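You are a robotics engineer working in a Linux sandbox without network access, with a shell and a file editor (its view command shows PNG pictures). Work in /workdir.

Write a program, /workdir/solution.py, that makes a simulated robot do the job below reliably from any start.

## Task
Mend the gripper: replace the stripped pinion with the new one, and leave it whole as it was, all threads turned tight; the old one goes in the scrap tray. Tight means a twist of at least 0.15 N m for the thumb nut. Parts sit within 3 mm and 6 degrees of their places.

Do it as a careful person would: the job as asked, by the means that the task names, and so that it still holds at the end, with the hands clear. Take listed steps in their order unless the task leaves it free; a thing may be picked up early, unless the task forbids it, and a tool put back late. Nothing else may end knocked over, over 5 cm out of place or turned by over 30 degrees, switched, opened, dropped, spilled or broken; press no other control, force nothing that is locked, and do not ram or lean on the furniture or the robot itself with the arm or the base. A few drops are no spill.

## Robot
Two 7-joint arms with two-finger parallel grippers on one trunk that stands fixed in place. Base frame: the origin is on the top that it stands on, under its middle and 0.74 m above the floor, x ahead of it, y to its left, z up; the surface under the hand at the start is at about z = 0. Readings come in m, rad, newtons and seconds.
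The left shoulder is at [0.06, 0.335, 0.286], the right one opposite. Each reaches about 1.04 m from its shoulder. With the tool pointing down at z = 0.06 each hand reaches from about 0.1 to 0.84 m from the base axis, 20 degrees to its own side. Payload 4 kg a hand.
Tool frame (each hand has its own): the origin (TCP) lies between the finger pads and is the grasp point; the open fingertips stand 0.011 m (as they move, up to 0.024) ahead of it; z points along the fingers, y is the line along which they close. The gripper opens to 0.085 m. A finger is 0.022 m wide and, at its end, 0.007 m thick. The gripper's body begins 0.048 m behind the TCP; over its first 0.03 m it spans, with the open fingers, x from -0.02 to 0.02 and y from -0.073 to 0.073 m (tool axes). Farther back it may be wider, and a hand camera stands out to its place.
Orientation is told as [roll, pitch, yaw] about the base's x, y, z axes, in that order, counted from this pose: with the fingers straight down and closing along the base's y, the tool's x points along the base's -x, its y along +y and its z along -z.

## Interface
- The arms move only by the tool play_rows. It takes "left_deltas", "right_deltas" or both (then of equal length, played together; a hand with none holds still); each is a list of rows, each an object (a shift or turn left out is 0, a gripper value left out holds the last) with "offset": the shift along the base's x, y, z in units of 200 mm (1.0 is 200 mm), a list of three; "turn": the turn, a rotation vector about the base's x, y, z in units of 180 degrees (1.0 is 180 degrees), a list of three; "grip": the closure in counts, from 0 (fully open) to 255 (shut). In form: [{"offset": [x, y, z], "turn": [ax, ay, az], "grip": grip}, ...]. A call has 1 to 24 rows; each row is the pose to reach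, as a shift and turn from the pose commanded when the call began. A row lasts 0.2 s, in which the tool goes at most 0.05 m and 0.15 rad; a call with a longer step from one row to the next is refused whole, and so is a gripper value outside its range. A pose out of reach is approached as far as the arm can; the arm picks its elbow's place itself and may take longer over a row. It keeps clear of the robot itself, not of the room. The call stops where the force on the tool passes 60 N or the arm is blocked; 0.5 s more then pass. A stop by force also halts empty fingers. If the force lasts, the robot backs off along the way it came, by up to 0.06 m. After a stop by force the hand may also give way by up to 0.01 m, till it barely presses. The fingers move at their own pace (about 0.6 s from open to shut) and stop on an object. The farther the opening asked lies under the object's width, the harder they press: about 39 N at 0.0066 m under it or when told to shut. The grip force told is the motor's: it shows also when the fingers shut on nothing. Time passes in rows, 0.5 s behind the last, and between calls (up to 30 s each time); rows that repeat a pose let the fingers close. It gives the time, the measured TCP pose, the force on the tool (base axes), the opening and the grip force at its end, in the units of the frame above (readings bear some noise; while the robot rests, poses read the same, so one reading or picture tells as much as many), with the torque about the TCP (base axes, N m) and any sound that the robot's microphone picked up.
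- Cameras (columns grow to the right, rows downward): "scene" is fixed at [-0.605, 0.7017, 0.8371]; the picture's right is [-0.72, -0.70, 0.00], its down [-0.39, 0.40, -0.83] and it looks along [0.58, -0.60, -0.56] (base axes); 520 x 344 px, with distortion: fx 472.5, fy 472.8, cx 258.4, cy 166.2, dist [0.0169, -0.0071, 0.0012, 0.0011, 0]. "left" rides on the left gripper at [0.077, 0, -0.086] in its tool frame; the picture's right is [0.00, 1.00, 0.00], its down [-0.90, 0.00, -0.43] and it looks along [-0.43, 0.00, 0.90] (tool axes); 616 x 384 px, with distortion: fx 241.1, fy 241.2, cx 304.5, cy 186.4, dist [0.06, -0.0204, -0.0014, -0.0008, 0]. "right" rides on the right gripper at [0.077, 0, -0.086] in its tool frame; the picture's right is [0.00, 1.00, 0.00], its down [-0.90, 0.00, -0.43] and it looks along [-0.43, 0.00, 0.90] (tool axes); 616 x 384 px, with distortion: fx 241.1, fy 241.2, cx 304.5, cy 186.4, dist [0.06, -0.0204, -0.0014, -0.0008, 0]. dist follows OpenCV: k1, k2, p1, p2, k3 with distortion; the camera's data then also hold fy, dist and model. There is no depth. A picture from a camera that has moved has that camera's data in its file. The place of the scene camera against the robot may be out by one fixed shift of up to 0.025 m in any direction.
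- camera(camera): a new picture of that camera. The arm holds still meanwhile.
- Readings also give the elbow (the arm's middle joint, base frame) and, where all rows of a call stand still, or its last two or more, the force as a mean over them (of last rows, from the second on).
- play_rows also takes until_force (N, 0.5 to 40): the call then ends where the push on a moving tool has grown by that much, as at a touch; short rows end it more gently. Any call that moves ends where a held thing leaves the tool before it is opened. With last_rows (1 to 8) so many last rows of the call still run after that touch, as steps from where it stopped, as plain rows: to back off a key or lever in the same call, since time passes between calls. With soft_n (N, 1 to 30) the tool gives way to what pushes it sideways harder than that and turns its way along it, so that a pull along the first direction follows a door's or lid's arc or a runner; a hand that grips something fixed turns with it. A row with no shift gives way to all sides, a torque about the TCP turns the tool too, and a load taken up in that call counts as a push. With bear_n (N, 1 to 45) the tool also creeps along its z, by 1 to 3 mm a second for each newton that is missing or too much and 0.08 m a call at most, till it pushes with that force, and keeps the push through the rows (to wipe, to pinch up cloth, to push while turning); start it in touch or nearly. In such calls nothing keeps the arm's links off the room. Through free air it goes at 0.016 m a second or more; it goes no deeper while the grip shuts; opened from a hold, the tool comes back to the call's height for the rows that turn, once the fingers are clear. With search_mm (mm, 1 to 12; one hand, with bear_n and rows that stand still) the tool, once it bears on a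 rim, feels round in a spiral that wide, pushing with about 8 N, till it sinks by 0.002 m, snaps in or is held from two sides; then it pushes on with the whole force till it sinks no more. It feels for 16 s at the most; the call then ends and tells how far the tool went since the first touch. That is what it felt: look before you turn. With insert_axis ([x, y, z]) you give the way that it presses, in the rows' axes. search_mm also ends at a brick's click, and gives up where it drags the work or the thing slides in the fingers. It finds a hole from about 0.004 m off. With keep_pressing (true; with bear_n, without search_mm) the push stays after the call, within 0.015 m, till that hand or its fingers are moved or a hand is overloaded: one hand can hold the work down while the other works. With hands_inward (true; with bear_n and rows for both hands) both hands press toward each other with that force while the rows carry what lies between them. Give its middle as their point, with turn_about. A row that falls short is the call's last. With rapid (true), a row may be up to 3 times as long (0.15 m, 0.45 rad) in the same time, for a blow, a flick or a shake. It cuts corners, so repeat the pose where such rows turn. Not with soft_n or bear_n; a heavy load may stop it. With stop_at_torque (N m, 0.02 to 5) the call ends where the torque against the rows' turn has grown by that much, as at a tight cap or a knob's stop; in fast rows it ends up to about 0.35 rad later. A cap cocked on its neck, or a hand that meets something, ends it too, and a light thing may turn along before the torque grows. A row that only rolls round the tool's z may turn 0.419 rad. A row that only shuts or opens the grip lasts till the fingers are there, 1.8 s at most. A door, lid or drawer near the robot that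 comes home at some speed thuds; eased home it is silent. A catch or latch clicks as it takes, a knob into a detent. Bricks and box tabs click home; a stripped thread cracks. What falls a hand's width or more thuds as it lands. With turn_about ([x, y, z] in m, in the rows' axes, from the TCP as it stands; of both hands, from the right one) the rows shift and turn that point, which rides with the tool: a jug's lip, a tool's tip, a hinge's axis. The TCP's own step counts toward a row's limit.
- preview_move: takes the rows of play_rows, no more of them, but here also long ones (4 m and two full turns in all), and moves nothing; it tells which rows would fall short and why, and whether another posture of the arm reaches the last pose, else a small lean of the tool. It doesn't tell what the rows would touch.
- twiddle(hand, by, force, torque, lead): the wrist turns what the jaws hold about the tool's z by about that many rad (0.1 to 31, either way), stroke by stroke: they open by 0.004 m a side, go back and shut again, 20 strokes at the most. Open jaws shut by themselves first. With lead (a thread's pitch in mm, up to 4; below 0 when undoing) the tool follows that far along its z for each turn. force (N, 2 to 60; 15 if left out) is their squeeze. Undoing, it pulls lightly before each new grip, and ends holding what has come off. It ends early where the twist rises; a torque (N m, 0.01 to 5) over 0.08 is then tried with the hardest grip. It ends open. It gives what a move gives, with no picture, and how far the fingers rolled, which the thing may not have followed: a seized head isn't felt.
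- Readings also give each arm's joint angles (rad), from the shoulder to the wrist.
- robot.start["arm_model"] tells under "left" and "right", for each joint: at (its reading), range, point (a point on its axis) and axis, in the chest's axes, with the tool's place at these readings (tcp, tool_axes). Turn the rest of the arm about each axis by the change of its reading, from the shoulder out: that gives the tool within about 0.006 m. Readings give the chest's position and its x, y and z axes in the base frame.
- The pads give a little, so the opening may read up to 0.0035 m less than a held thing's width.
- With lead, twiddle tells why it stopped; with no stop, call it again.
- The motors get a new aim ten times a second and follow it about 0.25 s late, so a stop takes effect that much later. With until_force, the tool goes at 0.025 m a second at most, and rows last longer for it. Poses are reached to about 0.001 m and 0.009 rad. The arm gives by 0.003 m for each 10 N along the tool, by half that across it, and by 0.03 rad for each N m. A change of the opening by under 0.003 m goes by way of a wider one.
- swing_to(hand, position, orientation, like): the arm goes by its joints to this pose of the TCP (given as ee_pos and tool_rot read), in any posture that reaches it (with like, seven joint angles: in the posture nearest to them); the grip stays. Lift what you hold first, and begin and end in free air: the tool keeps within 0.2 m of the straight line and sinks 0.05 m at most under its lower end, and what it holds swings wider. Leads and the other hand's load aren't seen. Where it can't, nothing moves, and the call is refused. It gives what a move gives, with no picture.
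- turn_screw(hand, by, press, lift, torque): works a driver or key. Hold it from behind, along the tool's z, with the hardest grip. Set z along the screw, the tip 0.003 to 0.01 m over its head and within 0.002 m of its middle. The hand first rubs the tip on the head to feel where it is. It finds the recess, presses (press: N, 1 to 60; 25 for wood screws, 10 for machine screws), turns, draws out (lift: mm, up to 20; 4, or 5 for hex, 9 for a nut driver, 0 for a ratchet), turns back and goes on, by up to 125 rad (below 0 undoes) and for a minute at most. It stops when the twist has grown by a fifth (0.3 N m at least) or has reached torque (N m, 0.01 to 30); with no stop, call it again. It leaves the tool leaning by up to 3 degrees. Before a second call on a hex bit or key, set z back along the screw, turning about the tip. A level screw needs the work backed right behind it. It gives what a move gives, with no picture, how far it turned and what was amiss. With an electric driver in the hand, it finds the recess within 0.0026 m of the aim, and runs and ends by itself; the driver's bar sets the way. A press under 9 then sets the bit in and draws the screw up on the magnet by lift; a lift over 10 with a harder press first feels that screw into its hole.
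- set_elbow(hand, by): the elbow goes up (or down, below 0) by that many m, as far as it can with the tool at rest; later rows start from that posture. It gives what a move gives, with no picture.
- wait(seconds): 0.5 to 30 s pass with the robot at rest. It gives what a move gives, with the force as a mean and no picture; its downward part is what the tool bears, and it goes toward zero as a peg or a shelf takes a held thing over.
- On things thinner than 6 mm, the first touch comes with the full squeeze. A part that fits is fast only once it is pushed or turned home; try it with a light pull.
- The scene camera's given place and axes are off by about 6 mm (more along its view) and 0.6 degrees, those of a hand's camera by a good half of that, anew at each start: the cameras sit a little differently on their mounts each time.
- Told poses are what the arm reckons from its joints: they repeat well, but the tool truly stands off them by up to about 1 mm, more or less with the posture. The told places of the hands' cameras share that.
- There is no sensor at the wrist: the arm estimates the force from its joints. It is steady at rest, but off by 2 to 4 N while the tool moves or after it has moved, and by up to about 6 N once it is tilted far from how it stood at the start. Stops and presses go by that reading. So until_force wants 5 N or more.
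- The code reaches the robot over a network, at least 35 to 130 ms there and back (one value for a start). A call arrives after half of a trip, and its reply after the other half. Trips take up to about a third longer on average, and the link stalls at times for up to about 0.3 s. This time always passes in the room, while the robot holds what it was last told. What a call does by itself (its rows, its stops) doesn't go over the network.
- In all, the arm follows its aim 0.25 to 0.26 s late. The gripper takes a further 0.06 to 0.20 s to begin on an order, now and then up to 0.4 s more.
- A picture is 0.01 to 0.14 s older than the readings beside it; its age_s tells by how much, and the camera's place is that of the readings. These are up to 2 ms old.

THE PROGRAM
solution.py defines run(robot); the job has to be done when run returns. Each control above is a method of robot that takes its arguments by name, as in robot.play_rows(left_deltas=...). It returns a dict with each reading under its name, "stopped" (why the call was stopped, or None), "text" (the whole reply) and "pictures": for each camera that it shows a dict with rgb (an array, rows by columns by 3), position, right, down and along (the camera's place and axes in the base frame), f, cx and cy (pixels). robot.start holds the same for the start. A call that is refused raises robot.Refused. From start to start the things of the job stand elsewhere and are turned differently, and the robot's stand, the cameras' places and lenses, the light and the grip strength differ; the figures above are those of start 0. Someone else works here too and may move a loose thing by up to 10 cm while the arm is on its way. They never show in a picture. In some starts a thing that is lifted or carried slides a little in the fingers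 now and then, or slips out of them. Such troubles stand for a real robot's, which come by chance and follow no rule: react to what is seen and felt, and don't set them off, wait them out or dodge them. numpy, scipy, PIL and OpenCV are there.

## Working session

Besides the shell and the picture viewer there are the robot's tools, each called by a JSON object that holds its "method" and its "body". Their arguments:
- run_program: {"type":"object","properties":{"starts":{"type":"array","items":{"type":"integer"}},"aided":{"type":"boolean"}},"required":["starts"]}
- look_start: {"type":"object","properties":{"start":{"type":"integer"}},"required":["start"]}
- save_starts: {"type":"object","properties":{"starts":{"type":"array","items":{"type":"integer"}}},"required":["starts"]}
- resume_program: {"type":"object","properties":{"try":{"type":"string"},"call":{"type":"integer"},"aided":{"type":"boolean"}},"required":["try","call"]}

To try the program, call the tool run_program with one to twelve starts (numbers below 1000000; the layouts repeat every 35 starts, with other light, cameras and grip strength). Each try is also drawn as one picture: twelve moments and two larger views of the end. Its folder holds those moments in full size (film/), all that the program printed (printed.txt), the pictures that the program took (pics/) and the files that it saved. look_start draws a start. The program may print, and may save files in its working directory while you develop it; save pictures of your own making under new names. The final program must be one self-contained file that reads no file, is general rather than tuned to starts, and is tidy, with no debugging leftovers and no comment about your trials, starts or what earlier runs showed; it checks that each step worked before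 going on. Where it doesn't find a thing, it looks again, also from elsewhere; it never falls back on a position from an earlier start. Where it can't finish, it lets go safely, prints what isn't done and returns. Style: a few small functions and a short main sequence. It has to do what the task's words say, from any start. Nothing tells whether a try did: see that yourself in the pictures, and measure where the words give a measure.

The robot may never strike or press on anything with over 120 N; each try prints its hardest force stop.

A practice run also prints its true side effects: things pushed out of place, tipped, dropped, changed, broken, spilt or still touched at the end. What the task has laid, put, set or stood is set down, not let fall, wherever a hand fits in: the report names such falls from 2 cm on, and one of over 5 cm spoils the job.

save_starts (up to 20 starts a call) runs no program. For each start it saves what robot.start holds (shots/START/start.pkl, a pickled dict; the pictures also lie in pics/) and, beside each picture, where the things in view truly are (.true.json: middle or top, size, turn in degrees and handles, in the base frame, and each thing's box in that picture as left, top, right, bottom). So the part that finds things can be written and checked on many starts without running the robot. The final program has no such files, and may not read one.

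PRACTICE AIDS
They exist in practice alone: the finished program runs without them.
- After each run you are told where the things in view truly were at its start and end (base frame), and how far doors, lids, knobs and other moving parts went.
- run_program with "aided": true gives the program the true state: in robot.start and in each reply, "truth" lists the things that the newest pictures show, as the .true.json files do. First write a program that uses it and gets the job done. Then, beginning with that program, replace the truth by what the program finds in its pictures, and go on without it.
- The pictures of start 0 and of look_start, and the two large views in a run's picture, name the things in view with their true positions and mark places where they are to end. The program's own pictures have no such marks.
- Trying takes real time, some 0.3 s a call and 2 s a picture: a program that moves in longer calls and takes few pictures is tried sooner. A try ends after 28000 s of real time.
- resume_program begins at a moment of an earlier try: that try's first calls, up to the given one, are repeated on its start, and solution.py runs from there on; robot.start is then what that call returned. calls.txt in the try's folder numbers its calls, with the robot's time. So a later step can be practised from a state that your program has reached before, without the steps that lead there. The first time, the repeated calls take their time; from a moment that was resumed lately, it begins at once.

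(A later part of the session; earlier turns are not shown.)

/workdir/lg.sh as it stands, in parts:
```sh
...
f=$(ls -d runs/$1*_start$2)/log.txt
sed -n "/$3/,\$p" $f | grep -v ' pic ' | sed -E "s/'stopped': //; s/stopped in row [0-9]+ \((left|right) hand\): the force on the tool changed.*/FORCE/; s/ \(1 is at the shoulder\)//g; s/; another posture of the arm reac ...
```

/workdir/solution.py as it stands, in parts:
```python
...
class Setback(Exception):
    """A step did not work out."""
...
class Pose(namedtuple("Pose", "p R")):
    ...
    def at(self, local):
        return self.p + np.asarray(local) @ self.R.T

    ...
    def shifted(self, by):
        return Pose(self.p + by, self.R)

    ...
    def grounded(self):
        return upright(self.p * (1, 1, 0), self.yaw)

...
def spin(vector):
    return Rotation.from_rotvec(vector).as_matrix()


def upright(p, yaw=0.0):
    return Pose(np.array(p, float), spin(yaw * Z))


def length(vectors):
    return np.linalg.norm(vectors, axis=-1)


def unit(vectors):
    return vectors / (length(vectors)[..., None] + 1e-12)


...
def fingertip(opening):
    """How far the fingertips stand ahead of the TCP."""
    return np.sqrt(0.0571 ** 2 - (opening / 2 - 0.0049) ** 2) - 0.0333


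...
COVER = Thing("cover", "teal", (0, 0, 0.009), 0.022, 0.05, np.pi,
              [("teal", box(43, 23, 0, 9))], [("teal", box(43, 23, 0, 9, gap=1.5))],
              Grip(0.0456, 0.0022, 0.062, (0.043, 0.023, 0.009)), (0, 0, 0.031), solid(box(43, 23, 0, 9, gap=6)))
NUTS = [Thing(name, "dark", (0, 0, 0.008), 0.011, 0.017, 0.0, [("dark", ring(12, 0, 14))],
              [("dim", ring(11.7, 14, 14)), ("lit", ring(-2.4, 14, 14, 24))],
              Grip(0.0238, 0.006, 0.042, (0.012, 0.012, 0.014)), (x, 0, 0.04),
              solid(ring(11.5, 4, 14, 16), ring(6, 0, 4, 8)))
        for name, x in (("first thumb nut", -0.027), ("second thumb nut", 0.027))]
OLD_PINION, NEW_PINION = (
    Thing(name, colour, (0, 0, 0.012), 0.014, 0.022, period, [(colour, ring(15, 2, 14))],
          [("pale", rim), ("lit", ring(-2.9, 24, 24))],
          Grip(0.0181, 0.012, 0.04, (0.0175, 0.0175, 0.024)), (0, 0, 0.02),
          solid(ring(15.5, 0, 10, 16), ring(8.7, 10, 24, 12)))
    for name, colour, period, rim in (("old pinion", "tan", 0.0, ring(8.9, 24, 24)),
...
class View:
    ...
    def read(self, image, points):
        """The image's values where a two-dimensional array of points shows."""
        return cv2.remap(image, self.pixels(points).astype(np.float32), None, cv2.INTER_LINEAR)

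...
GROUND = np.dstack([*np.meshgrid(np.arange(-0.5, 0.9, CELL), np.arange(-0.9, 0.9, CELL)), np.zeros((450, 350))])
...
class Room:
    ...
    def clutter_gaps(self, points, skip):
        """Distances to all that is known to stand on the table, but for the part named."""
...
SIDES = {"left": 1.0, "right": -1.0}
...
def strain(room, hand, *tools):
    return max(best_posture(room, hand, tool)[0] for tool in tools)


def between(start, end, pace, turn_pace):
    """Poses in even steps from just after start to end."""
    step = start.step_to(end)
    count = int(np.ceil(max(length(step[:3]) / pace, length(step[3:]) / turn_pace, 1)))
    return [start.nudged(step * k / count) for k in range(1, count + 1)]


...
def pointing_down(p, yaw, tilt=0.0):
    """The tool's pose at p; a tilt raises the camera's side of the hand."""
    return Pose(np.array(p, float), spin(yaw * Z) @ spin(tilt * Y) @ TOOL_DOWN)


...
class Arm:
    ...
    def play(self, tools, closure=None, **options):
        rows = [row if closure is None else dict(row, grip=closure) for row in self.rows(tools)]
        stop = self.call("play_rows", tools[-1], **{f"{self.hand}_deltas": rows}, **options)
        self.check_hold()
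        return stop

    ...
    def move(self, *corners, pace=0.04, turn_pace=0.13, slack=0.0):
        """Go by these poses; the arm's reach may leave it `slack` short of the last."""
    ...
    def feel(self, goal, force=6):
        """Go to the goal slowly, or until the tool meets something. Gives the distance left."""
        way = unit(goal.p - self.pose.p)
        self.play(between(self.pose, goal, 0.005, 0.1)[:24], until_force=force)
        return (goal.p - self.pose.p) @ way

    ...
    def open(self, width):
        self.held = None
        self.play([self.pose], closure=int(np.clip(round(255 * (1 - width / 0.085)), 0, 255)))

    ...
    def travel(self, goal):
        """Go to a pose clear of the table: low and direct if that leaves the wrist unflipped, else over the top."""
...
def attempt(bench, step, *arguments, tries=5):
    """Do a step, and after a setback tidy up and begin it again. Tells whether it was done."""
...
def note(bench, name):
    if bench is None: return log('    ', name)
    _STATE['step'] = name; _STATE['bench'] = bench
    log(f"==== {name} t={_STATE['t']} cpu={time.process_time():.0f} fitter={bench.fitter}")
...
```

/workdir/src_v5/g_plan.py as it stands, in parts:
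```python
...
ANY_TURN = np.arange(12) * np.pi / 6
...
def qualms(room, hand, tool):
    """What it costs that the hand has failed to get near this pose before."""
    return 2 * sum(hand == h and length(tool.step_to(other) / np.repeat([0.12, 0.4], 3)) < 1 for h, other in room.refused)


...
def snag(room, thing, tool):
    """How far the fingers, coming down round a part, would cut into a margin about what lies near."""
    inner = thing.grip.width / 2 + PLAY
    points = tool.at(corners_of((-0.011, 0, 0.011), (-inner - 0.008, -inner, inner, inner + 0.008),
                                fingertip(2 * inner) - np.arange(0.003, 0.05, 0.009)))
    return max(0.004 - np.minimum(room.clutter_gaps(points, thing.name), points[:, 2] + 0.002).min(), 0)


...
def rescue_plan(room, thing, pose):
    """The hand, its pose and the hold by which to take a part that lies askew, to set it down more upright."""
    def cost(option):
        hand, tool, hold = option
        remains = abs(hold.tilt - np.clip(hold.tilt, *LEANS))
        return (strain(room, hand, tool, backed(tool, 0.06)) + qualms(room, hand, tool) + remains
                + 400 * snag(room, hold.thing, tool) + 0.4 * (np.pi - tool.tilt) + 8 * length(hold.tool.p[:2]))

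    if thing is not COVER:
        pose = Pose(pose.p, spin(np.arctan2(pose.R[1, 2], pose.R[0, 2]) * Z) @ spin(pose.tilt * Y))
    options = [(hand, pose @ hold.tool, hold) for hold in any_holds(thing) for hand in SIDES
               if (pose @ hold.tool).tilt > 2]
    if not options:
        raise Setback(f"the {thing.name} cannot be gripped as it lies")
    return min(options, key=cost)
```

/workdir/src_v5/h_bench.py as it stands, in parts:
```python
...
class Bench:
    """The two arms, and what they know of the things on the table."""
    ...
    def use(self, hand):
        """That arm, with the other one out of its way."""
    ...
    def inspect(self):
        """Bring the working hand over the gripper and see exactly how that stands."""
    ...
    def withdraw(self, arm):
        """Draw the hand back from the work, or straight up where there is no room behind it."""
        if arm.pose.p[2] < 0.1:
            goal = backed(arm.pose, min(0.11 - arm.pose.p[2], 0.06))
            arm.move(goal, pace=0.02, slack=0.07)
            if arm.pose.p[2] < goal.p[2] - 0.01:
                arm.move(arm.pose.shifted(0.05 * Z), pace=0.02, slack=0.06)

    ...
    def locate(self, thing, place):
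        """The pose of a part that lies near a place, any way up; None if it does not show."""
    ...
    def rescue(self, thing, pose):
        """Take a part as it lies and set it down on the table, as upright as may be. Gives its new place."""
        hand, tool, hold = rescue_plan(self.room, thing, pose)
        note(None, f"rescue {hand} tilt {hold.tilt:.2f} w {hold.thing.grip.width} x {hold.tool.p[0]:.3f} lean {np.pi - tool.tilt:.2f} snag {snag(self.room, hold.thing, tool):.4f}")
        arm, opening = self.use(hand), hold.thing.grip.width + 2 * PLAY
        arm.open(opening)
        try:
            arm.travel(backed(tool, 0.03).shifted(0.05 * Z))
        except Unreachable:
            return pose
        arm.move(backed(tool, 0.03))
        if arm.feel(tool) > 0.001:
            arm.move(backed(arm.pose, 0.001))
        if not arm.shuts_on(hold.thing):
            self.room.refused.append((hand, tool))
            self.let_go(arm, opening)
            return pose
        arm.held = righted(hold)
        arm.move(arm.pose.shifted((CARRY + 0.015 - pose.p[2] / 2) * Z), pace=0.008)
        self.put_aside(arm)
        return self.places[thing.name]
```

```bash
cd /workdir && sed -n '/screw the second thumb nut tight/,$p' runs/040_start51/log.txt | grep -vE 'preview' | sed -E 's/short ra.*//; s/stopped in row/ROW/; s/play_ //; s/, /,/g; s/0\././g' | cut -c1-150 | sed -n '8,75p' | awk 'NR<30 || NR%4==0'; echo; sed -n '305,330p' runs/040_start47/log.txt | grep -v ' pic ' | cut -c1-170
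```

```text
     spot second thumb nut [ .188 -.18   .   ] -> [ .1876 -.1793  .    ] 101.2
  #487 t89.4 l  p[.1873,-.1796,.0752] r[.0,.002,1.768] w.0424 g0 F[-1.2,.1,1.2] Mz-.01 q [ .2  .9 -.1] e.59 
  #488 pic left gripper [.179,-.068,.025] y-141 
     spot second thumb nut [ .1876 -.1793  .    ] -> [ .1884 -.1787  .    ] 101.2
  #489 t891.6 l  p[.1885,-.1786,.0593] r[.0,.002,1.77] w.0424 g0 F[.1,-.9,-.2] Mz.11 q [ .2  .8 -.1] e.58 
  #490 t893.4 l {'until_force': 6} p[.1881,-.1786,.029] r[.0,.0,1.77] w.0424 g0 F[-1.4,-1.4,.9] Mz.21 q [ .3  .8 -.2] e.56 
  #491 t894.9 l  p[.1881,-.1786,.0292] r[.0,.0,1.77] w.024 g31 F[-1.1,-1.4,.4] Mz.16 q [ .3  .8 -.2] e.56 
  #492 t896.4 l  p[.1885,-.1791,.0892] r[.0,.002,1.77] w.024 g31 F[1.4,-.1,-1.6] Mz.06 q [ .2  .9 -.1] e.59 
  #494 t899.6 l  p[.1547,-.0803,.0891] r[.002,-.004,-2.957] w.024 g31 F[-.1,-1.4,.6] Mz-.01 q [-.1  .7 -1.4] e.64 
  #495 pic left gripper [.179,-.068,.025] y-141 
     in hand [ .6  .1 -. ] .00
  #496 t901.6 l {'until_force': 5} p[.1545,-.0809,.0747] r[.0,-.002,-2.95] w.024 g31 F[-.8,-1.7,2.5] Mz.05 q [-.1  .6 -1.4] e.64 {'stopped': "ROW 4 (l
  #497 t902.8 l  p[.1545,-.0809,.0747] r[.0,-.002,-2.95] w.024 g30 F[-.8,-1.7,2.3] Mz.05 q [-.1  .6 -1.4] e.64 
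  #498 t903.5 l  p[.1546,-.0807,.0748] r[.002,-.004,-2.952] w.024 g31 F[-2.7,-2.8,-.3] Mz.05 q [-.1  .6 -1.4] e.64 
  #499 t904.3 l  p[.1549,-.0804,.0748] r[.002,-.004,-2.95] w.024 g31 F[-2.4,-2.6,-1.2] Mz.02 q [-.1  .6 -1.4] e.64 
  #500 t909.6 l  p[.1548,-.0806,.0746] r[.0,.002,1.763] w.024 g30 F[-1.1,-1.6,-2.2] Mz-.03 q [ .3  .7 -.2] e.63 
  #501 t91.6 l  p[.155,-.0813,.0751] r[.0,.002,1.763] w.036 g0 F[-1.5,-2.1,.3] Mz.05 q [ .3  .7 -.2] e.63 
  #502 t913.0 l  p[.1548,-.0812,.0753] r[.003,-.002,-2.95] w.036 g0 F[-.5,.3,1.3] Mz-.04 q [-.1  .6 -1.4] e.64 
  #503 t913.7 l  p[.1549,-.0812,.0751] r[.003,.0,-2.953] w.036 g0 F[-.6,.4,1.5] Mz-.04 q [-.1  .6 -1.4] e.64 
  #504 t914.9 l  p[.1546,-.0807,.0753] r[-.007,-.002,-2.953] w.024 g31 F[-1.2,2.6,1.9] Mz-.04 q [-.1  .7 -1.4] e.64 
  #505 t92.2 l  p[.1551,-.0809,.0748] r[-.002,.0,.646] w.024 g31 F[-1.4,-.3,.4] Mz.08 q [.6 .7 .6] e.62 
  #506 t921.2 l  p[.1551,-.0809,.0748] r[-.002,.0,.646] w.036 g0 F[-.8,-.5,.6] Mz.03 q [.6 .7 .6] e.62 
  #507 t924.8 l  p[.1555,-.0813,.0751] r[.0,.002,-2.948] w.036 g0 F[1.0,-.2,.9] Mz.05 q [-.1  .6 -1.4] e.64 
  #508 t925.5 l  p[.1542,-.0815,.0752] r[.0,.002,-2.952] w.036 g0 F[1.4,.1,.5] Mz.04 q [-.1  .6 -1.4] e.63 
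  #509 t926.7 l  p[.1541,-.0812,.0753] r[-.002,.003,-2.952] w.024 g30 F[.2,.9,1.6] Mz.03 q [-.1  .7 -1.4] e.64 
  #510 t932.0 l  p[.155,-.0811,.0749] r[-.002,.002,.649] w.024 g31 F[3.0,-.8,2.0] Mz.04 q [.6 .7 .6] e.61 
  #511 t933.0 l  p[.1549,-.0812,.0749] r[-.002,.002,.649] w.0367 g0 F[.4,-1.0,1.3] Mz.07 q [.6 .7 .6] e.61 
  #512 t936.5 l  p[.1542,-.0816,.0744] r[.0,.002,-2.948] w.0367 g0 F[-1.9,-1.3,-.1] Mz-.13 q [-.1  .6 -1.4] e.64 
  #513 t937.3 l  p[.1544,-.0816,.0744] r[.0,.002,-2.951] w.0367 g0 F[-1.7,-1.2,.2] Mz-.13 q [-.1  .6 -1.4] e.64 
  #516 t945.1 l  p[.1549,-.0808,.0737] r[-.003,.004,.653] w.0364 g0 F[-.1,-1.3,1.7] Mz-.02 q [.6 .7 .6] e.61 
  #520 t956.1 l  p[.1535,-.0809,.0732] r[.002,.004,.649] w.0232 g31 F[-4.8,-1.9,.3] Mz-.07 q [.6 .7 .6] e.61 
  #524 t962.6 l  p[.1542,-.08,.0733] r[-.002,.0,-2.951] w.0232 g31 F[-.9,2.1,1.5] Mz-.15 q [-.1  .6 -1.4] e.64 
  #528 t973.4 l  p[.155,-.0809,.073] r[.002,.003,-2.951] w.0364 g0 F[-1.2,.5,-.7] Mz.1 q [-.1  .6 -1.4] e.64 
  #532 t984.3 l  p[.1548,-.0807,.0726] r[-.003,.0,-2.95] w.0364 g0 F[-1.9,.1,.6] Mz-.13 q [-.1  .6 -1.4] e.63 
  #536 t992.5 l  p[.1545,-.0813,.0724] r[.003,.002,.647] w.0364 g0 F[1.2,-.6,-1.5] Mz-.05 q [.6 .7 .6] e.61 
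  #540 t1003.4 l  p[.1545,-.0813,.0717] r[.002,-.002,.651] w.0236 g31 F[-.3,-1.4,.4] Mz-.04 q [.6 .7 .6] e.61 
  #544 t101.0 l  p[.155,-.081,.0716] r[.0,-.001,-2.949] w.024 g31 F[-.1,-.3,.3] Mz.02 q [-.1  .6 -1.4] e.63 
  #548 t1021.2 l  p[.1546,-.0809,.0712] r[.0,.0,-2.951] w.036 g0 F[-.8,.2,.3] Mz.08 q [-.1  .6 -1.4] e.63 
  #552 t1032.0 l  p[.1541,-.0813,.0711] r[-.002,.0,-2.946] w.036 g0 F[.3,-.9,.3] Mz.06 q [-.1  .6 -1.4] e.63 

  #302 t616.0 play_ l  p[0.2831, -0.2282, 0.0945] r[-0.007, 1.002, 1.545] w0.0181 g36 F[-3.8, 1.7, 0.3] Mz0.72 q [-2.3  1.   2.8] e0.57 
  #303 t616.9 play_ l  p[0.2844, -0.2279, 0.0636] r[-0.002, 1.0, 1.55] w0.0181 g34 F[-1.7, 0.6, -0.5] Mz0.32 q [-2.4  1.   2.9] e0.54 
  #304 t619.1 play_ l {'until_force': 6} p[0.2847, -0.2278, 0.0335] r[-0.004, 1.0, 1.55] w0.0181 g35 F[-4.1, 1.6, 1.3] Mz0.83 q [-2.4  1.1  2.9] e0.50 {'stopped': "stoppe
  #305 t620.6 play_ l  p[0.2846, -0.2278, 0.0335] r[-0.004, 1.0, 1.55] w0.03 g0 F[-4.4, 0.8, 1.1] Mz0.86 q [-2.4  1.1  2.9] e0.50 
  #306 t622.0 play_ l  p[0.2851, -0.1775, 0.0663] r[-0.004, 1.0, 1.548] w0.0296 g0 F[-1.9, 1.6, 1.3] Mz0.5 q [-2.3  1.2  2.9] e0.54 
  #308 t625.9 play_ l  p[0.1607, -0.0538, 0.1141] r[0.005, 0.0, 2.604] w0.0296 g0 F[1.1, 2.3, 1.7] Mz0.15 q [-2.7 -0.8  2. ] e0.65 
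  #309 t628.3 play_ l  p[0.1611, -0.0536, 0.3695] r[0.007, 0.002, 2.604] w0.0296 g0 F[-1.9, 0.4, 1.6] Mz-0.07 q [-3.  -1.5  2.2] e0.69 
  #310 t632.3 swing l  p[0.2692, -0.2534, 0.6448] r[1.197, 1.044, -2.936] w0.0296 g0 F[-2.6, 3.5, 1.0] Mz0.28 q [-2.  -0.4  1.5] e0.71 
  #311 t636.3 swing l  p[-0.0084, -0.1853, 0.631] r[0.731, 1.16, 2.0] w0.0296 g0 F[-1.9, 1.1, 2.6] Mz0.33 q [-1.   0.7  0.7] e0.70 
  #312 t640.3 swing l  p[0.0989, 0.1901, 0.4196] r[-0.004, 0.003, 1.836] w0.0296 g0 F[0.7, 1.1, 0.3] Mz-0.11 q [ 0.   1.7 -0. ] e0.67 
  #313 t643.5 swing l  p[0.1605, -0.0544, 0.37] r[-0.005, -0.003, 2.593] w0.0296 g0 F[2.1, 4.2, 1.9] Mz-0.16 q [ 0.   1.5 -0.8] e0.70 
  #315 t645.8 play_ l  p[0.1608, -0.0536, 0.1144] r[0.002, 0.0, 2.599] w0.0296 g0 F[-0.6, 1.7, 2.1] Mz-0.04 q [ 0.   0.7 -0.8] e0.66 
     spot gripper [ 0.189  -0.0709  0.    ] -> [ 0.189 -0.071  0.   ] 148.9
  #317 t647.4 play_ l  p[0.1609, -0.0537, 0.1148] r[0.003, 0.002, 2.599] w0.0397 g0 F[0.8, 1.4, 2.0] Mz-0.06 q [ 0.   0.7 -0.8] e0.66 
  #319 t649.5 play_ l  p[0.2844, -0.2441, 0.1154] r[-0.002, 0.0, 2.072] w0.0397 g0 F[0.3, 0.4, 0.9] Mz0.08 q [ 0.1  1.2 -0.2] e0.55 
     spot new pinion [ 0.284 -0.244  0.   ] -> [ 0.2844 -0.245   0.    ] 88.1
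  #321 t651.1 play_ l  p[0.2846, -0.2452, 0.0806] r[0.002, -0.003, 2.063] w0.0399 g0 F[0.4, 0.7, 1.9] Mz0.15 q [ 0.1  1.1 -0.2] e0.53 
     spot new pinion [ 0.2844 -0.245   0.    ] -> [ 0.2843 -0.2456  0.    ] 88.0
  #323 t652.6 play_ l  p[0.284, -0.2458, 0.0659] r[0.002, -0.003, 2.063] w0.0399 g0 F[0.5, -0.2, 1.3] Mz-0.13 q [ 0.1  1.1 -0.2] e0.53 
  #324 t654.6 play_ l {'until_force': 6} p[0.2841, -0.2459, 0.0356] r[-0.002, 0.004, 2.063] w0.0399 g0 F[-1.7, -0.8, 2.2] Mz0.11 q [ 0.1  1.  -0.2] e0.51 
  #325 t655.8 play_ l  p[0.2845, -0.2458, 0.0353] r[-0.004, 0.004, 2.063] w0.0181 g35 F[0.0, 1.1, 1.5] Mz0.1 q [ 0.1  1.  -0.2] e0.51 
  #326 t657.2 play_ l  p[0.2847, -0.2454, 0.0956] r[-0.002, 0.004, 2.063] w0.0181 g34 F[-0.4, 1.6, 0.5] Mz-0.09 q [ 0.1  1.1 -0.2] e0.54 
  #328 t659.4 play_ l  p[0.1888, -0.0712, 0.0958] r[0.003, 0.004, 2.594] w0.0181 g35 F[1.2, 0.2, 2.0] Mz0.01 q [ 0.   0.7 -0.7] e0.65 
```

```bash
cd /workdir && sed -n '/screw the second thumb nut tight/,$p' runs/040_start51/log.txt | grep -vE 'preview' | sed -E 's/short ra.*//; s/stopped in row/ROW/; s/play_ //; s/, /,/g; s/0\././g' | cut -c1-200 | awk '/r\[.*,\.6[0-9]+\] w\.02/ || /bear_n/ || /pic/ || /spot/' | tail -26; for f in runs/0{2,3,4}*_start*/log.txt; do grep 'spot gripper' $f | awk -v f=$f '{v=$NF; if(v!="None"){ if(n++){d=v-p; while(d>180)d-=360; while(d<-180)d+=360; if(d>7||d<-7) printf "%s %.0f\n", f, d} p=v}}'; done | sed 's#runs/##; s#/log.txt##' | tr '\n' ';'
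```

```text
  #515 t943.6 l  p[.1543,-.0813,.074] r[-.004,.003,.644] w.0236 g31 F[-2.6,-2.6,1.8] Mz.0 q [.6 .7 .6] e.61 
  #520 t956.1 l  p[.1535,-.0809,.0732] r[.002,.004,.649] w.0232 g31 F[-4.8,-1.9,.3] Mz-.07 q [.6 .7 .6] e.61 
  #525 t968.0 l  p[.154,-.0813,.0731] r[.002,.003,.644] w.0232 g31 F[-4.6,-1.3,-1.6] Mz.2 q [.6 .7 .6] e.61 
  #530 t979.8 l  p[.1539,-.0814,.0728] r[-.003,.002,.651] w.0236 g30 F[-4.1,-.9,.3] Mz.06 q [.6 .7 .6] e.61 
  #535 t991.6 l  p[.1545,-.0813,.0724] r[.003,.002,.647] w.0236 g31 F[1.2,-.5,-1.0] Mz-.06 q [.6 .7 .6] e.61 
  #540 t1003.4 l  p[.1545,-.0813,.0717] r[.002,-.002,.651] w.0236 g31 F[-.3,-1.4,.4] Mz-.04 q [.6 .7 .6] e.61 
  #545 t1015.4 l  p[.1539,-.0813,.0711] r[.001,.001,.646] w.024 g31 F[-3.8,-2.2,2.1] Mz-.04 q [.6 .7 .6] e.61 
  #550 t1027.5 l  p[.1541,-.0812,.0709] r[.0,.002,.647] w.024 g31 F[-1.6,.5,1.5] Mz-.03 q [.6 .7 .6] e.61 
  #555 t1039.3 l  p[.1539,-.081,.0704] r[.002,.0,.647] w.024 g31 F[-3.5,-3.0,.9] Mz.03 q [.6 .7 .6] e.61 
  #560 t1051.0 l  p[.154,-.0813,.0704] r[-.004,.0,.648] w.0236 g31 F[-2.4,1.7,.2] Mz.03 q [.6 .7 .6] e.61 
  #565 t1063.6 l  p[.1548,-.0813,.0697] r[-.001,.0,.649] w.0232 g31 F[-.8,-.6,.2] Mz-.01 q [.6 .7 .6] e.61 
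  #570 pic left gripper [.182,-.075,.025] y-152 
     spot gripper [ .1754 -.0639  .    ] -> [ .1789 -.0691  .    ] -152.4
  #574 pic left gripper [.182,-.075,.025] y-152 
  #579 t1079.7 l {'bear_n': np.float64(5.440000000000001),'stop_at_torque': .3} p[.1547,-.0815,.0697] r[.002,-.003,.197] w.0236 g31 F[-1.2,1.7,6.2] Mz.05 q [.7 .8 1. ] e.60 
  #582 pic left gripper [.182,-.075,.025] y-152 
  #586 t1091.6 l {'bear_n': np.float64(5.840000000000001),'stop_at_torque': .3} p[.1551,-.0819,.0679] r[.002,.0,.201] w.0232 g30 F[-2.2,3.9,6.9] Mz.18 q [.7 .8 1. ] e.60 
  #589 pic left gripper [.182,-.075,.025] y-152 
  #593 t110.6 l {'bear_n': np.float64(5.359999999999999),'stop_at_torque': .3} p[.1544,-.0823,.0696] r[.002,.004,1.011] w.0232 g31 F[-1.0,-.1,1.5] Mz.06 q [.5 .7 .3] e.62 {'stopped': 'ROW 9 (left hand
  #596 pic left gripper [.182,-.075,.025] y-152 
  #600 t1109.0 l {'bear_n': np.float64(5.52),'stop_at_torque': .3} p[.1545,-.0818,.0686] r[-.002,.005,.942] w.0232 g31 F[-1.4,.5,2.0] Mz-.1 q [.5 .7 .4] e.62 {'stopped': 'ROW 11 (left hand): the torqu
  #603 pic left gripper [.182,-.075,.025] y-152 
  #607 t1116.0 l {'bear_n': np.float64(5.2),'stop_at_torque': .3} p[.1548,-.0816,.0694] r[.0,.004,1.241] w.024 g30 F[-2.0,.8,1.1] Mz.05 q [.4 .7 .2] e.62 {'stopped': 'ROW 6 (left hand): the torque gre
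  #610 pic left gripper [.182,-.076,.025] y-152 
  #614 pic left gripper [.182,-.076,.025] y-152 
     spot gripper [ .1789 -.0691  .    ] -> [ .1789 -.0699  .    ] -152.4
021_start2 9;021_start7 135;023_start2 18;023_start2 16;025_start13 -8;025_start30 172;031_start28 -9;031_start32 -10;035_start32 12;040_start51 -12;
```

```bash
cd /workdir && python3 - <<'EOF'
import re
p='src/g_plan.py'; s=open(p).read()
old=s[s.index("    if not options:\n        raise Setback(f\"the {thing.name} cannot be gripped as it lies\")"):]
new='''    return min(options, key=cost, default=None)


def stuck(room, pose, plan):
    """Whether the cover leans or lies so that the fingers have no room at its sides."""
    lowest = pose.at(np.vstack(COVER.solid))[:, 2].min()
    return not plan or lowest < 0.008 and snag(room, COVER, plan[1]) > 0.005


def drag_plan(room, pose):
    """The hand, its pose over the cover, and the shift that draws the cover clear and tips it flat."""
    def gain(shift):
        gaps = room.clutter_gaps(points + np.linspace(0.25, 1, 4)[:, None, None] * shift, COVER.name)
        return np.minimum(gaps.min(1), 0.01).mean() + 0.1 * abs(shift @ pose.R[:, 2])

    points = pose.at(np.vstack(COVER.solid))
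    shift = max(spin(ANY_TURN[:, None] * Z) @ (0.04 * X), key=gain)
    top = np.r_[points.mean(0)[:2], points[:, 2].max() + fingertip(0)]
    options = [(hand, pointing_down(top, yaw, tilt)) for hand in SIDES for yaw in ANY_TURN for tilt in (0, 0.4)]
    hand, tool = min(options, key=lambda option: strain(room, *option, option[1].shifted(shift - 0.03 * Z))
                     + qualms(room, *option) - option[1].tilt)
    return hand, tool, shift


'''
s=s.replace(old,new); open(p,'w').write(s)
p='src/h_bench.py'; s=open(p).read()
s=s.replace('''        hand, tool, hold = rescue_plan(self.room, thing, pose)
''','''        plan = rescue_plan(self.room, thing, pose)
        if thing is COVER and stuck(self.room, pose, plan):
            return self.drag(pose)
        hand, tool, hold = plan
''')
s=s.rstrip('\n')+'''

    def drag(self, pose):
        """Put the shut fingers on the cover and draw it along the table. Gives its new place."""
        hand, tool, shift = drag_plan(self.room, pose)
        note(None, f"rescue drag {hand} {shift.round(3)}")
        arm = self.use(hand)
        arm.open(0)
        arm.travel(tool.shifted(0.04 * Z))
        arm.move(tool.shifted(0.01 * Z))
        arm.feel(tool.shifted((fingertip(0) - tool.p[2]) * Z))
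        arm.play(between(arm.pose, arm.pose.shifted(shift), 0.002, 0.1), bear_n=5)
        self.withdraw(arm)
        return pose.shifted(shift)


'''
open(p,'w').write(s)
EOF
cat > x7.py <<'EOF'

def _run(robot):
    bench = Bench(robot)
    for a in bench.arms.values():
        a.open(0.085)
    note(bench, 'survey'); attempt(bench, Bench.survey); bench.inspect()
    bench.fitted = {OLD_PINION.name}
    bench.places[NUTS[0].name] = upright((0.268, -0.068, 0)); bench.places[NUTS[1].name] = upright((0.203, 0.155, 0))
    bench.room.astray[COVER.name] = upright((0.29, 0.013, 0), 1.4)
    note(bench, 'tidy'); print(attempt(bench, Bench.tidy, tries=1))
EOF
cat src/[a-z]_*.py x7.py > solution.py; python3 -m py_compile solution.py; sed -n '232,237p' runs/040_start63/calls.txt | cut -c1-120
```

```text
232 504.9 s preview_move
233 508.6 s play_rows
234 509.9 s play_rows
235 510.9 s play_rows
236 511.8 s preview_move
237 513.9 s play_rows
```

{"method": "resume_program", "body": {"try": "040_start63", "call": 235, "aided": true}}

```text
start 63: the program ran to its end; ended at 716 s after 113 calls; force stops 0; side effects: none; picture: runs/041_start63/film.png
truly, at the start (base frame, m): gripper body middle [0.16, 0.021, 0.025], turned 119.0 degrees; short rack finger middle [0.204, 0.068, 0.025], turned 119.0 degrees; long rack finger middle [0.206, 0.024, 0.025], turned 119.0 degrees; new pinion middle [0.191, 0.253, 0.012], turned -174.0 degrees; window cover middle [0.166, 0.024, 0.036], turned 119.0 degrees; thumb nut middle [0.179, 0.001, 0.047], turned 119.0 degrees; thumb nut middle [0.153, 0.048, 0.047], turned 119.0 degrees; stripped pinion middle [0.166, 0.024, 0.032], turned 119.0 degrees; scrap tray top [0.036, -0.162, 0.004], turned 100.0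 degrees
truly, at the end (base frame, m): gripper body middle [0.159, 0.019, 0.025], turned 126.0 degrees; short rack finger middle [0.196, 0.07, 0.025], turned 126.0 degrees; long rack finger middle [0.203, 0.028, 0.025], turned 127.0 degrees; new pinion middle [0.191, 0.253, 0.012], turned -174.0 degrees; window cover middle [0.3, 0.14, 0.005], turned 156.0 degrees; thumb nut middle [0.268, -0.068, 0.007], turned 13.0 degrees; thumb nut middle [0.203, 0.155, 0.007], turned -54.0 degrees; stripped pinion middle [0.164, 0.023, 0.032], turned 126.0 degrees; scrap tray top [0.036, -0.162, 0.004], turned 100.0 degrees; scrap tray middle [0.036, -0.162, 0.015], turned 100.0 degrees
True
t 715.6 cpu 29
```

```bash
cd /workdir && sed -n '/==== tidy/,$p' runs/041_start63/log.txt | grep -E 'rescue|lying|bear_n|until_f|SETBACK|pic' | sed -E 's/(pic [a-z]+).*(window c[^t]*(T[0-9]+)?).*/\1 \2/; s/play_ //; s/, /,/g; s/0\././g' | cut -c1-170 | awk '/pic/{n++; if(n%3) next} {print}'
```

```text
  #33 pic right window c[.262,.009,.017] y71 T38 
     lying .88
  #42 pic right window c[.262,.009,.017] y71 T38 
     lying .90
     rescue drag left [.04 .   .  ]
  #54 t621.0 l {'until_force': 6} p[.262,.0092,.0479] r[.006,-.002,2.62] w.0 g31 F[1.0,-1.5,1.1] Mz-.08 q [-.4  .5 -.1] e.63 {'stopped': "stopped in row 6 (left hand): th
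  #55 t625.6 l {'bear_n': 5} p[.3003,.0086,.0319] r[.002,-.007,2.618] w.0 g29 F[-1.5,1.1,5.3] Mz-.06 q [-.4  .5 -. ] e.62 
  #65 pic left window c[.274,.013,.005] y76 
     lying .93
     rescue drag left [.04 .   .  ]
  #70 t646.7 l {'until_force': 6} p[.2737,.0145,.032] r[.0,-.004,2.615] w.0 g31 F[2.0,-2.1,-.8] Mz-.04 q [-.3  .5 -.1] e.62 {'stopped': "stopped in row 7 (left hand): the
  #71 t651.3 l {'bear_n': 5} p[.3136,.0134,.0301] r[.002,-.002,2.616] w.0 g31 F[1.7,-1.5,1.3] Mz-.01 q [-.3  .5 -.1] e.62 
  #81 pic left window c[.274,.013,.005] y76 
     lying .93
  #90 pic left window c[.274,.013,.005] y76 
     lying .94
     rescue left tilt -.25 w .0456 x -.002 lean .23 snag .0019
  #95 t689.6 l {'until_force': 6} p[.2753,.0112,.0246] r[.117,-.194,1.291] w.0539 g0 F[2.4,-3.1,3.8] Mz.19 q [.1 .8 .7] e.59 
  #102 t702.1 l {'until_force': 6} p[.3009,.1396,.0276] r[.0,-.246,2.726] w.0458 g39 F[2.8,-.9,-1.3] Mz-.12 q [-.3  .7  .1] e.62 {'stopped': "stopped in row 10 (left hand
  #113 pic left window c[.3,.14,.005] y156 
     lying .93
```

```bash
cd /workdir && python3 - <<'EOF'
p='src/g_plan.py'; s=open(p).read()
a=s.index('def drag_plan'); 
s=s[:a]+'''def drag_plan(room, pose):
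    """The hand, its pose with a finger's corner over the cover's hole, and the shift that draws the cover clear."""
    def gain(shift):
        gaps = room.clutter_gaps(points + np.linspace(0.25, 1, 4)[:, None, None] * shift, COVER.name)
        return np.minimum(gaps.min(1), 0.01).mean() + 0.1 * abs(shift @ pose.R[:, 2])

    def cost(option):
        hand, tool = option
        return strain(room, hand, tool, tool.shifted(shift - top * Z)) + qualms(room, hand, tool)

    points = pose.at(np.vstack(COVER.solid))
    shift = max(spin(ANY_TURN[:, None] * Z) @ (0.04 * X), key=gain)
    top = np.r_[points.mean(0)[:2], points[:, 2].max()]
    tools = [pointing_down(top, yaw, 0.5) @ upright((0.0095, 0, -fingertip(0))) for yaw in ANY_TURN]
    return *min(((hand, tool) for hand in SIDES for tool in tools), key=cost), shift


'''
open(p,'w').write(s)
p='src/h_bench.py'; s=open(p).read()
s=s.replace('''"""Put the shut fingers on the cover and draw it along the table. Gives its new place."""''','''"""Hook the shut fingers in the cover and draw it along the table. Gives its new place."""''')
s=s.replace("arm.feel(tool.shifted((fingertip(0) - tool.p[2]) * Z))","arm.feel(tool.shifted(-0.04 * Z))")
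open(p,'w').write(s)
EOF
cat >> x7.py <<'EOF'
    for k in range(2):
        pose = bench.locate(COVER, bench.places[COVER.name].p)
        bench.places[COVER.name] = bench.drag(pose).grounded()
    bench.locate(COVER, bench.places[COVER.name].p)
EOF
cat src/[a-z]_*.py x7.py > solution.py; python3 -m py_compile solution.py
```

```text
(no output)
```

{"method": "resume_program", "body": {"try": "040_start63", "call": 235, "aided": true}}

```text
start 63: the program ran to its end; ended at 727 s after 124 calls; force stops 0; side effects: none; picture: runs/042_start63/film.png
truly, at the start (base frame, m): gripper body middle [0.16, 0.021, 0.025], turned 119.0 degrees; short rack finger middle [0.204, 0.068, 0.025], turned 119.0 degrees; long rack finger middle [0.206, 0.024, 0.025], turned 119.0 degrees; new pinion middle [0.191, 0.253, 0.012], turned -174.0 degrees; window cover middle [0.166, 0.024, 0.036], turned 119.0 degrees; thumb nut middle [0.179, 0.001, 0.047], turned 119.0 degrees; thumb nut middle [0.153, 0.048, 0.047], turned 119.0 degrees; stripped pinion middle [0.166, 0.024, 0.032], turned 119.0 degrees; scrap tray top [0.036, -0.162, 0.004], turned 100.0 degrees
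truly, at the end (base frame, m): gripper body middle [0.159, 0.019, 0.025], turned 126.0 degrees; short rack finger middle [0.196, 0.07, 0.025], turned 126.0 degrees; long rack finger middle [0.203, 0.028, 0.025], turned 127.0 degrees; new pinion middle [0.191, 0.253, 0.012], turned -174.0 degrees; window cover middle [0.265, 0.009, 0.016], turned 76.0 degrees; thumb nut middle [0.268, -0.068, 0.007], turned 13.0 degrees; thumb nut middle [0.203, 0.155, 0.007], turned -54.0 degrees; stripped pinion middle [0.164, 0.023, 0.032], turned 126.0 degrees; scrap tray top [0.036, -0.162, 0.004], turned 100.0 degrees; scrap tray middle [0.036, -0.162, 0.015], turned 100.0 degrees
Setback: the cover does not come to stand upright
False
Traceback (most recent call last):
  File "solution.py", line 1839, in run
    _run(_Robot(robot))
    ~~~~^^^^^^^^^^^^^^^
  File "solution.py", line 1856, in _run
    pose = bench.locate(COVER, bench.places[COVER.name].p)
                               ~~~~~~~~~~~~^^^^^^^^^^^^
KeyError: 'cover'

t 727.4 cpu 32
```

```bash
cd /workdir && sed -n '/==== tidy/,$p' runs/042_start63/log.txt | grep -E 'rescue|lying|bear_n|until_f|SETBACK|pic' | sed -E 's/(pic [a-z]+).*(window c[^t]*(T[0-9]+)?).*/\1 \2/; s/play_ //; s/, /,/g; s/0\././g' | cut -c1-130 | awk '/pic/{n++; if(n%3) next} {print}'
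```

```text
  #33 pic right window c[.262,.009,.017] y71 T38 
     lying .90
  #42 pic right window c[.262,.009,.017] y71 T38 
     lying .92
     rescue drag right [.04 .   .  ]
  #47 t599.0 r {'until_force': 6} p[.2634,.0063,.0445] r[.0,.497,-1.049] w.0 g31 F[2.3,-1.1,4.9] Mz.1 q [-.7  .3  2.1] e.60 {'stop
  #48 t603.6 r {'bear_n': 5} p[.3001,.0122,.0325] r[.002,.497,-1.047] w.0 g31 F[-.8,-1.7,2.1] Mz-.22 q [-.6  .4  2.1] e.59 
  #58 pic right window c[.263,.009,.017] y71 T36 
     lying .91
  #67 pic right window c[.263,.009,.017] y71 T36 
     lying .90
     rescue drag right [.04 .   .  ]
  #72 t639.4 r {'until_force': 6} p[.2645,.0061,.0442] r[-.005,.503,-1.047] w.0 g31 F[2.7,-.7,4.5] Mz.0 q [-1.   .4  2.4] e.61 {'s
  #73 t644.0 r {'bear_n': 5} p[.301,.0111,.0316] r[-.005,.503,-1.047] w.0 g32 F[.1,-1.9,2.8] Mz-.05 q [-.9  .5  2.3] e.60 
  #83 pic right window c[.264,.009,.016] y74 T34 
     lying .91
  #92 pic right window c[.264,.009,.016] y74 T34 
     lying .91
     rescue drag right [.04 .   .  ]
  #97 t68.4 r {'until_force': 6} p[.2653,.0054,.0488] r[-.005,.503,-1.053] w.0 g32 F[1.9,-1.3,1.2] Mz-.12 q [-1.1  .5  2.5] e.62 {
  #98 t685.0 r {'bear_n': 5} p[.302,.0116,.0359] r[-.005,.503,-1.053] w.0 g31 F[1.7,-1.0,1.5] Mz.07 q [-1.1  .6  2.5] e.60 
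  #108 pic right window c[.264,.009,.016] y74 T34 
     lying .92
  #117 pic right window c[.264,.009,.016] y74 T34 
     lying .91
     rescue drag right [.04 .   .  ]
  #122 t721.6 r {'until_force': 6} p[.2651,.006,.0444] r[.0,.502,-1.045] w.0 g32 F[2.6,-.9,1.3] Mz.14 q [-1.2  .6  2.6] e.62 {'sto
  #123 t726.2 r {'bear_n': 5} p[.3011,.0123,.031] r[.0,.502,-1.045] w.0 g31 F[-.5,-1.7,1.8] Mz-.19 q [-1.2  .6  2.6] e.60 
==== SETBACK the cover does not come to stand upright t=727.4 cpu=32 fitter=right
```

```bash
cd /workdir && python3 - <<'EOF'
p='src/g_plan.py'; s=open(p).read()
a=s.index('def drag_plan'); 
s=s[:a]+'''def push_plan(room, pose):
    """The hand, its pose behind the cover, and the shift that pushes the cover clear or tips it flat."""
    def options():
        for turn in ANY_TURN[::3]:
            way = spin(turn * Z) @ unit(pose.R[:, 0] * (1, 1, 0))
            behind = middle + (np.min((points - middle) @ way) - 0.016) * way + (fingertip(0) - 0.002) * Z
            for side in -1, 1:
                tool = pointing_down(np.maximum(behind, (-9, -9, 0.026)), np.arctan2(side * way[0], -side * way[1]))
                yield from ((hand, tool, far * way) for hand in SIDES for far in (0.045, 0.07, 0.095, 0.12))

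    def cost(option):
        hand, tool, shift = option
        path = np.linspace(0, 1, 12)[:, None, None] * shift
        gaps = room.clutter_gaps(points + path * (1 - 0.01 / length(shift)), COVER.name).min(1)
        fingers = room.clutter_gaps(tool.at(fingertip(0) * Z) + path, COVER.name).min()
        shortfalls = (0.015 - gaps[-1]) / 3, min(gaps[0], 0) - gaps.min() - 0.002, 0.012 - fingers
        on_table = room.free[length(GROUND - (middle + shift) * (1, 1, 0)) < 0.04].mean()
        return (strain(room, hand, tool, tool.shifted(shift)) + qualms(room, hand, tool) + 5 * length(shift)
                + 600 * np.maximum(shortfalls, 0).sum() - 3 * on_table - abs(unit(shift) @ pose.R[:, 2]))

    points = pose.at(np.vstack(COVER.solid))
    middle = points.mean(0)
    return min(options(), key=cost)


'''
open(p,'w').write(s)
p='src/h_bench.py'; s=open(p).read()
a=s.index('    def drag(')
s=s[:a]+'''    def push(self, pose):
        """Push the cover along the table with the shut fingers. Gives its new place."""
        hand, tool, shift = push_plan(self.room, pose)
        note(None, f"rescue push {hand} {shift.round(3)}")
        arm = self.use(hand)
        arm.open(0)
        arm.travel(tool.shifted(0.06 * Z))
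        if arm.feel(tool) < 0.002:
            arm.feel(tool.shifted(shift))
            arm.move(arm.pose.shifted(-0.005 * unit(shift)))
        self.withdraw(arm)
        return pose.shifted(arm.pose.p - tool.p)


'''
s=s.replace("return self.drag(pose)","return self.push(pose)")
open(p,'w').write(s)
EOF
sed -i 's/bench.drag(/bench.push(/' x7.py
cat src/[a-z]_*.py x7.py > solution.py; python3 -m py_compile solution.py
```

```text
(no output)
```

{"method": "resume_program", "body": {"try": "040_start63", "call": 235, "aided": true}}

```text
start 63: the program ran to its end; ended at 702 s after 98 calls; force stops 0; side effects: none; picture: runs/043_start63/film.png
truly, at the start (base frame, m): gripper body middle [0.16, 0.021, 0.025], turned 119.0 degrees; short rack finger middle [0.204, 0.068, 0.025], turned 119.0 degrees; long rack finger middle [0.206, 0.024, 0.025], turned 119.0 degrees; new pinion middle [0.191, 0.253, 0.012], turned -174.0 degrees; window cover middle [0.166, 0.024, 0.036], turned 119.0 degrees; thumb nut middle [0.179, 0.001, 0.047], turned 119.0 degrees; thumb nut middle [0.153, 0.048, 0.047], turned 119.0 degrees; stripped pinion middle [0.166, 0.024, 0.032], turned 119.0 degrees; scrap tray top [0.036, -0.162, 0.004], turned 100.0 degrees
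truly, at the end (base frame, m): gripper body middle [0.159, 0.019, 0.025], turned 126.0 degrees; short rack finger middle [0.196, 0.07, 0.025], turned 126.0 degrees; long rack finger middle [0.203, 0.028, 0.025], turned 126.0 degrees; new pinion middle [0.191, 0.253, 0.012], turned -174.0 degrees; window cover middle [0.282, 0.041, 0.005], turned 63.0 degrees; thumb nut middle [0.268, -0.068, 0.007], turned 13.0 degrees; thumb nut middle [0.203, 0.155, 0.007], turned -54.0 degrees; stripped pinion middle [0.164, 0.023, 0.032], turned 126.0 degrees; scrap tray top [0.036, -0.162, 0.004], turned 100.0 degrees; scrap tray middle [0.036, -0.162, 0.015], turned 100.0 degrees; leaflet middle [-0.168, 0.094, 0.133], turned 93.0 degrees
Setback: the cover slipped out of the fingers
False
Traceback (most recent call last):
  File "solution.py", line 1847, in run
    _run(_Robot(robot))
    ~~~~^^^^^^^^^^^^^^^
  File "solution.py", line 1864, in _run
    pose = bench.locate(COVER, bench.places[COVER.name].p)
                               ~~~~~~~~~~~~^^^^^^^^^^^^
KeyError: 'cover'

t 701.9 cpu 27
```

```bash
cd /workdir && sed -n '/==== tidy/,$p' runs/043_start63/log.txt | grep -E 'rescue|lying|bear_n|until_f|SETBACK|pic' | sed -E 's/(pic [a-z]+).*(window c[^t]*(T[0-9]+)?).*/\1 \2/; s/play_ //; s/, /,/g; s/0\././g' | cut -c1-130 | awk '/pic/{n++; if(n%3) next} {print}'
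```

```text
  #33 pic right window c[.262,.009,.017] y71 T38 
     lying .90
  #42 pic right window c[.262,.009,.017] y71 T38 
     lying .91
     rescue push left [.038 .114 .   ]
  #53 t624.0 l {'until_force': 6} p[.2426,-.0481,.037] r[-.004,.0,2.82] w.0 g31 F[.5,-3.2,-1.8] Mz-.14 q [-.3  .6 -.6] e.61 
  #54 t629.5 l {'until_force': 6} p[.2796,.0615,.0366] r[.0,.0,2.812] w.0 g31 F[1.3,-1.4,-.5] Mz-.1 q [-.2  .4 -.3] e.64 
  #65 pic left window c[.276,.033,.005] y74 
     lying .92
  #82 pic left window c[.276,.033,.005] y74 
     lying .94
     rescue right tilt .25 w .0456 x .038 lean .23 snag .0046
  #93 t694.8 r {'until_force': 6} p[.2885,.0688,.0257] r[-.129,.181,-1.873] w.0532 g1 F[.4,-.8,3.5] Mz-.02 q [.1 .4 .3] e.60 {'sto
==== SETBACK the cover slipped out of the fingers t=701.9 cpu=27 fitter=right
```

```bash
cd /workdir && grep -A6 '#93 ' runs/043_start63/log.txt | cut -c1-260 | head -6; python3 - <<'EOF'
p='src/g_plan.py'; s=open(p).read()
s=s.replace('''            behind = middle + (np.min((points - middle) @ way) - 0.016) * way + (fingertip(0) - 0.002) * Z
            for side in -1, 1:
                tool = pointing_down(np.maximum(behind, (-9, -9, 0.026)), np.arctan2(side * way[0], -side * way[1]))
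''','''            height = fingertip(0) + (0.03 if abs(way @ pose.R[:, 2]) > 0.85 else 0.003)
            behind = middle + (np.min((points - middle) @ way) - 0.016) * way + height * Z
            for side in -1, 1:
                tool = pointing_down(behind, np.arctan2(side * way[0], -side * way[1]))
''').replace("length(GROUND - (middle + shift) * (1, 1, 0)) < 0.04","length(GROUND - middle - shift) < 0.04").replace("    middle = points.mean(0)\n    return min(options()","    middle = points.mean(0) * (1, 1, 0)\n    return min(options()")
open(p,'w').write(s)
EOF
sed -i 's/tries=1))/tries=3))/' x7.py
cat src/[a-z]_*.py x7.py > solution.py; python3 -m py_compile solution.py
```

```text
  #93 t694.8 play_ r {'until_force': 6} p[0.2885, 0.0688, 0.0257] r[-0.129, 0.181, -1.873] w0.0532 g1 F[0.4, -0.8, 3.5] Mz-0.02 q [0.1 0.4 0.3] e0.60 {'stopped': "stopped in row 7 (right hand): the force on the tool changed by as much as was asked; the command
  #94 t695.7 play_ r  p[0.2878, 0.0695, 0.0267] r[-0.131, 0.181, -1.873] w0.0532 g0 F[0.3, -0.5, 2.1] Mz-0.08 q [0.1 0.4 0.3] e0.60 
  #95 t697.4 play_ r  p[0.2881, 0.0697, 0.0269] r[-0.136, 0.187, -1.874] w0.0458 g39 F[0.0, -1.1, 1.0] Mz0.0 q [0.1 0.4 0.3] e0.60 
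  #96 t700.0 play_ r  p[0.2885, 0.0695, 0.1032] r[-0.136, 0.188, -1.875] w0.0455 g0 F[0.2, -0.2, 1.3] Mz-0.16 q [0.1 0.6 0.3] e0.64 
  #98 t701.9 play_ r  p[0.2878, 0.0691, 0.103] r[-0.136, 0.188, -1.875] w0.0 g25 F[0.6, -0.4, 2.2] Mz-0.06 q [0.1 0.6 0.3] e0.64 {'stopped': 'stopped in row 1 (right hand): the held thing left the tool; the commanded pose is now the measured one', 'stopped in 
==== SETBACK the cover slipped out of the fingers t=701.9 cpu=27 fitter=right
```

{"method": "resume_program", "body": {"try": "040_start63", "call": 235, "aided": true}}

```text
start 63: the program ran to its end; ended at 727 s after 113 calls; force stops 0; side effects: none; picture: runs/044_start63/film.png
truly, at the start (base frame, m): gripper body middle [0.16, 0.021, 0.025], turned 119.0 degrees; short rack finger middle [0.204, 0.068, 0.025], turned 119.0 degrees; long rack finger middle [0.206, 0.024, 0.025], turned 119.0 degrees; new pinion middle [0.191, 0.253, 0.012], turned -174.0 degrees; window cover middle [0.166, 0.024, 0.036], turned 119.0 degrees; thumb nut middle [0.179, 0.001, 0.047], turned 119.0 degrees; thumb nut middle [0.153, 0.048, 0.047], turned 119.0 degrees; stripped pinion middle [0.166, 0.024, 0.032], turned 119.0 degrees; scrap tray top [0.036, -0.162, 0.004], turned 100.0 degrees
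truly, at the end (base frame, m): gripper body middle [0.159, 0.019, 0.025], turned 126.0 degrees; short rack finger middle [0.196, 0.07, 0.025], turned 126.0 degrees; long rack finger middle [0.203, 0.027, 0.025], turned 126.0 degrees; new pinion middle [0.191, 0.253, 0.012], turned -174.0 degrees; window cover middle [0.318, 0.123, 0.005], turned 72.0 degrees; thumb nut middle [0.268, -0.068, 0.007], turned 13.0 degrees; thumb nut middle [0.203, 0.155, 0.007], turned -54.0 degrees; stripped pinion middle [0.164, 0.023, 0.032], turned 126.0 degrees; scrap tray top [0.036, -0.162, 0.004], turned 100.0 degrees; scrap tray middle [0.036, -0.162, 0.015], turned 100.0 degrees
True
t 726.7 cpu 29
```

```bash
cd /workdir && sed -n '/==== tidy/,$p' runs/044_start63/log.txt | grep -E 'rescue|lying|bear_n|until_f|SETBACK|pic' | sed -E 's/(pic [a-z]+).*(window c[^t]*(T[0-9]+)?).*/\1 \2/; s/play_ //; s/, /,/g; s/0\././g' | cut -c1-130 | awk '/pic/{n++; if(n%3) next} {print}'
```

```text
  #33 pic right window c[.262,.009,.017] y71 T38 
     lying .90
  #42 pic right window c[.262,.009,.017] y71 T38 
     lying .91
     rescue push left [.038 .114 .   ]
  #53 t622.5 l {'until_force': 6} p[.2431,-.0474,.0265] r[-.002,-.002,2.822] w.0 g32 F[.3,-.8,-1.0] Mz-.01 q [-.3  .5 -.5] e.61 
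  #54 t628.0 l {'until_force': 6} p[.2796,.0618,.0268] r[.002,-.002,2.82] w.0 g31 F[3.0,-1.1,-1.7] Mz-.14 q [-.2  .4 -.3] e.63 
  #65 pic left window c[.3,.107,.005] y72 
     lying .94
  #74 pic left window c[.3,.107,.005] y72 
     lying .94
     rescue push right [ .043 -.014  .   ]
  #85 t686.8 r {'until_force': 6} p[.2606,.1192,.0264] r[-.003,-.002,-1.885] w.0 g29 F[-.6,-.9,2.3] Mz.11 q [.  .7 .1] e.58 
  #86 t688.8 r {'until_force': 6} p[.2797,.1142,.0269] r[-.002,-.002,-1.885] w.0 g29 F[-1.7,.7,.5] Mz.0 q [.  .7 .1] e.58 {'stoppe
  #97 pic right window c[.311,.103,.005] y72 
     lying .94
     rescue push right [.014 .043 .   ]
  #101 t713.6 r {'until_force': 6} p[.2922,.0463,.0263] r[-.002,-.002,2.817] w.0 g29 F[-1.4,.0,2.9] Mz.14 q [-.4  .6 -1. ] e.60 
  #102 t715.9 r {'until_force': 6} p[.3022,.0735,.0273] r[-.002,-.003,2.817] w.0 g29 F[-.8,.7,.6] Mz-.11 q [-.4  .7 -1. ] e.59 {'s
  #113 pic right window c[.318,.123,.005] y72 
     lying .94
```

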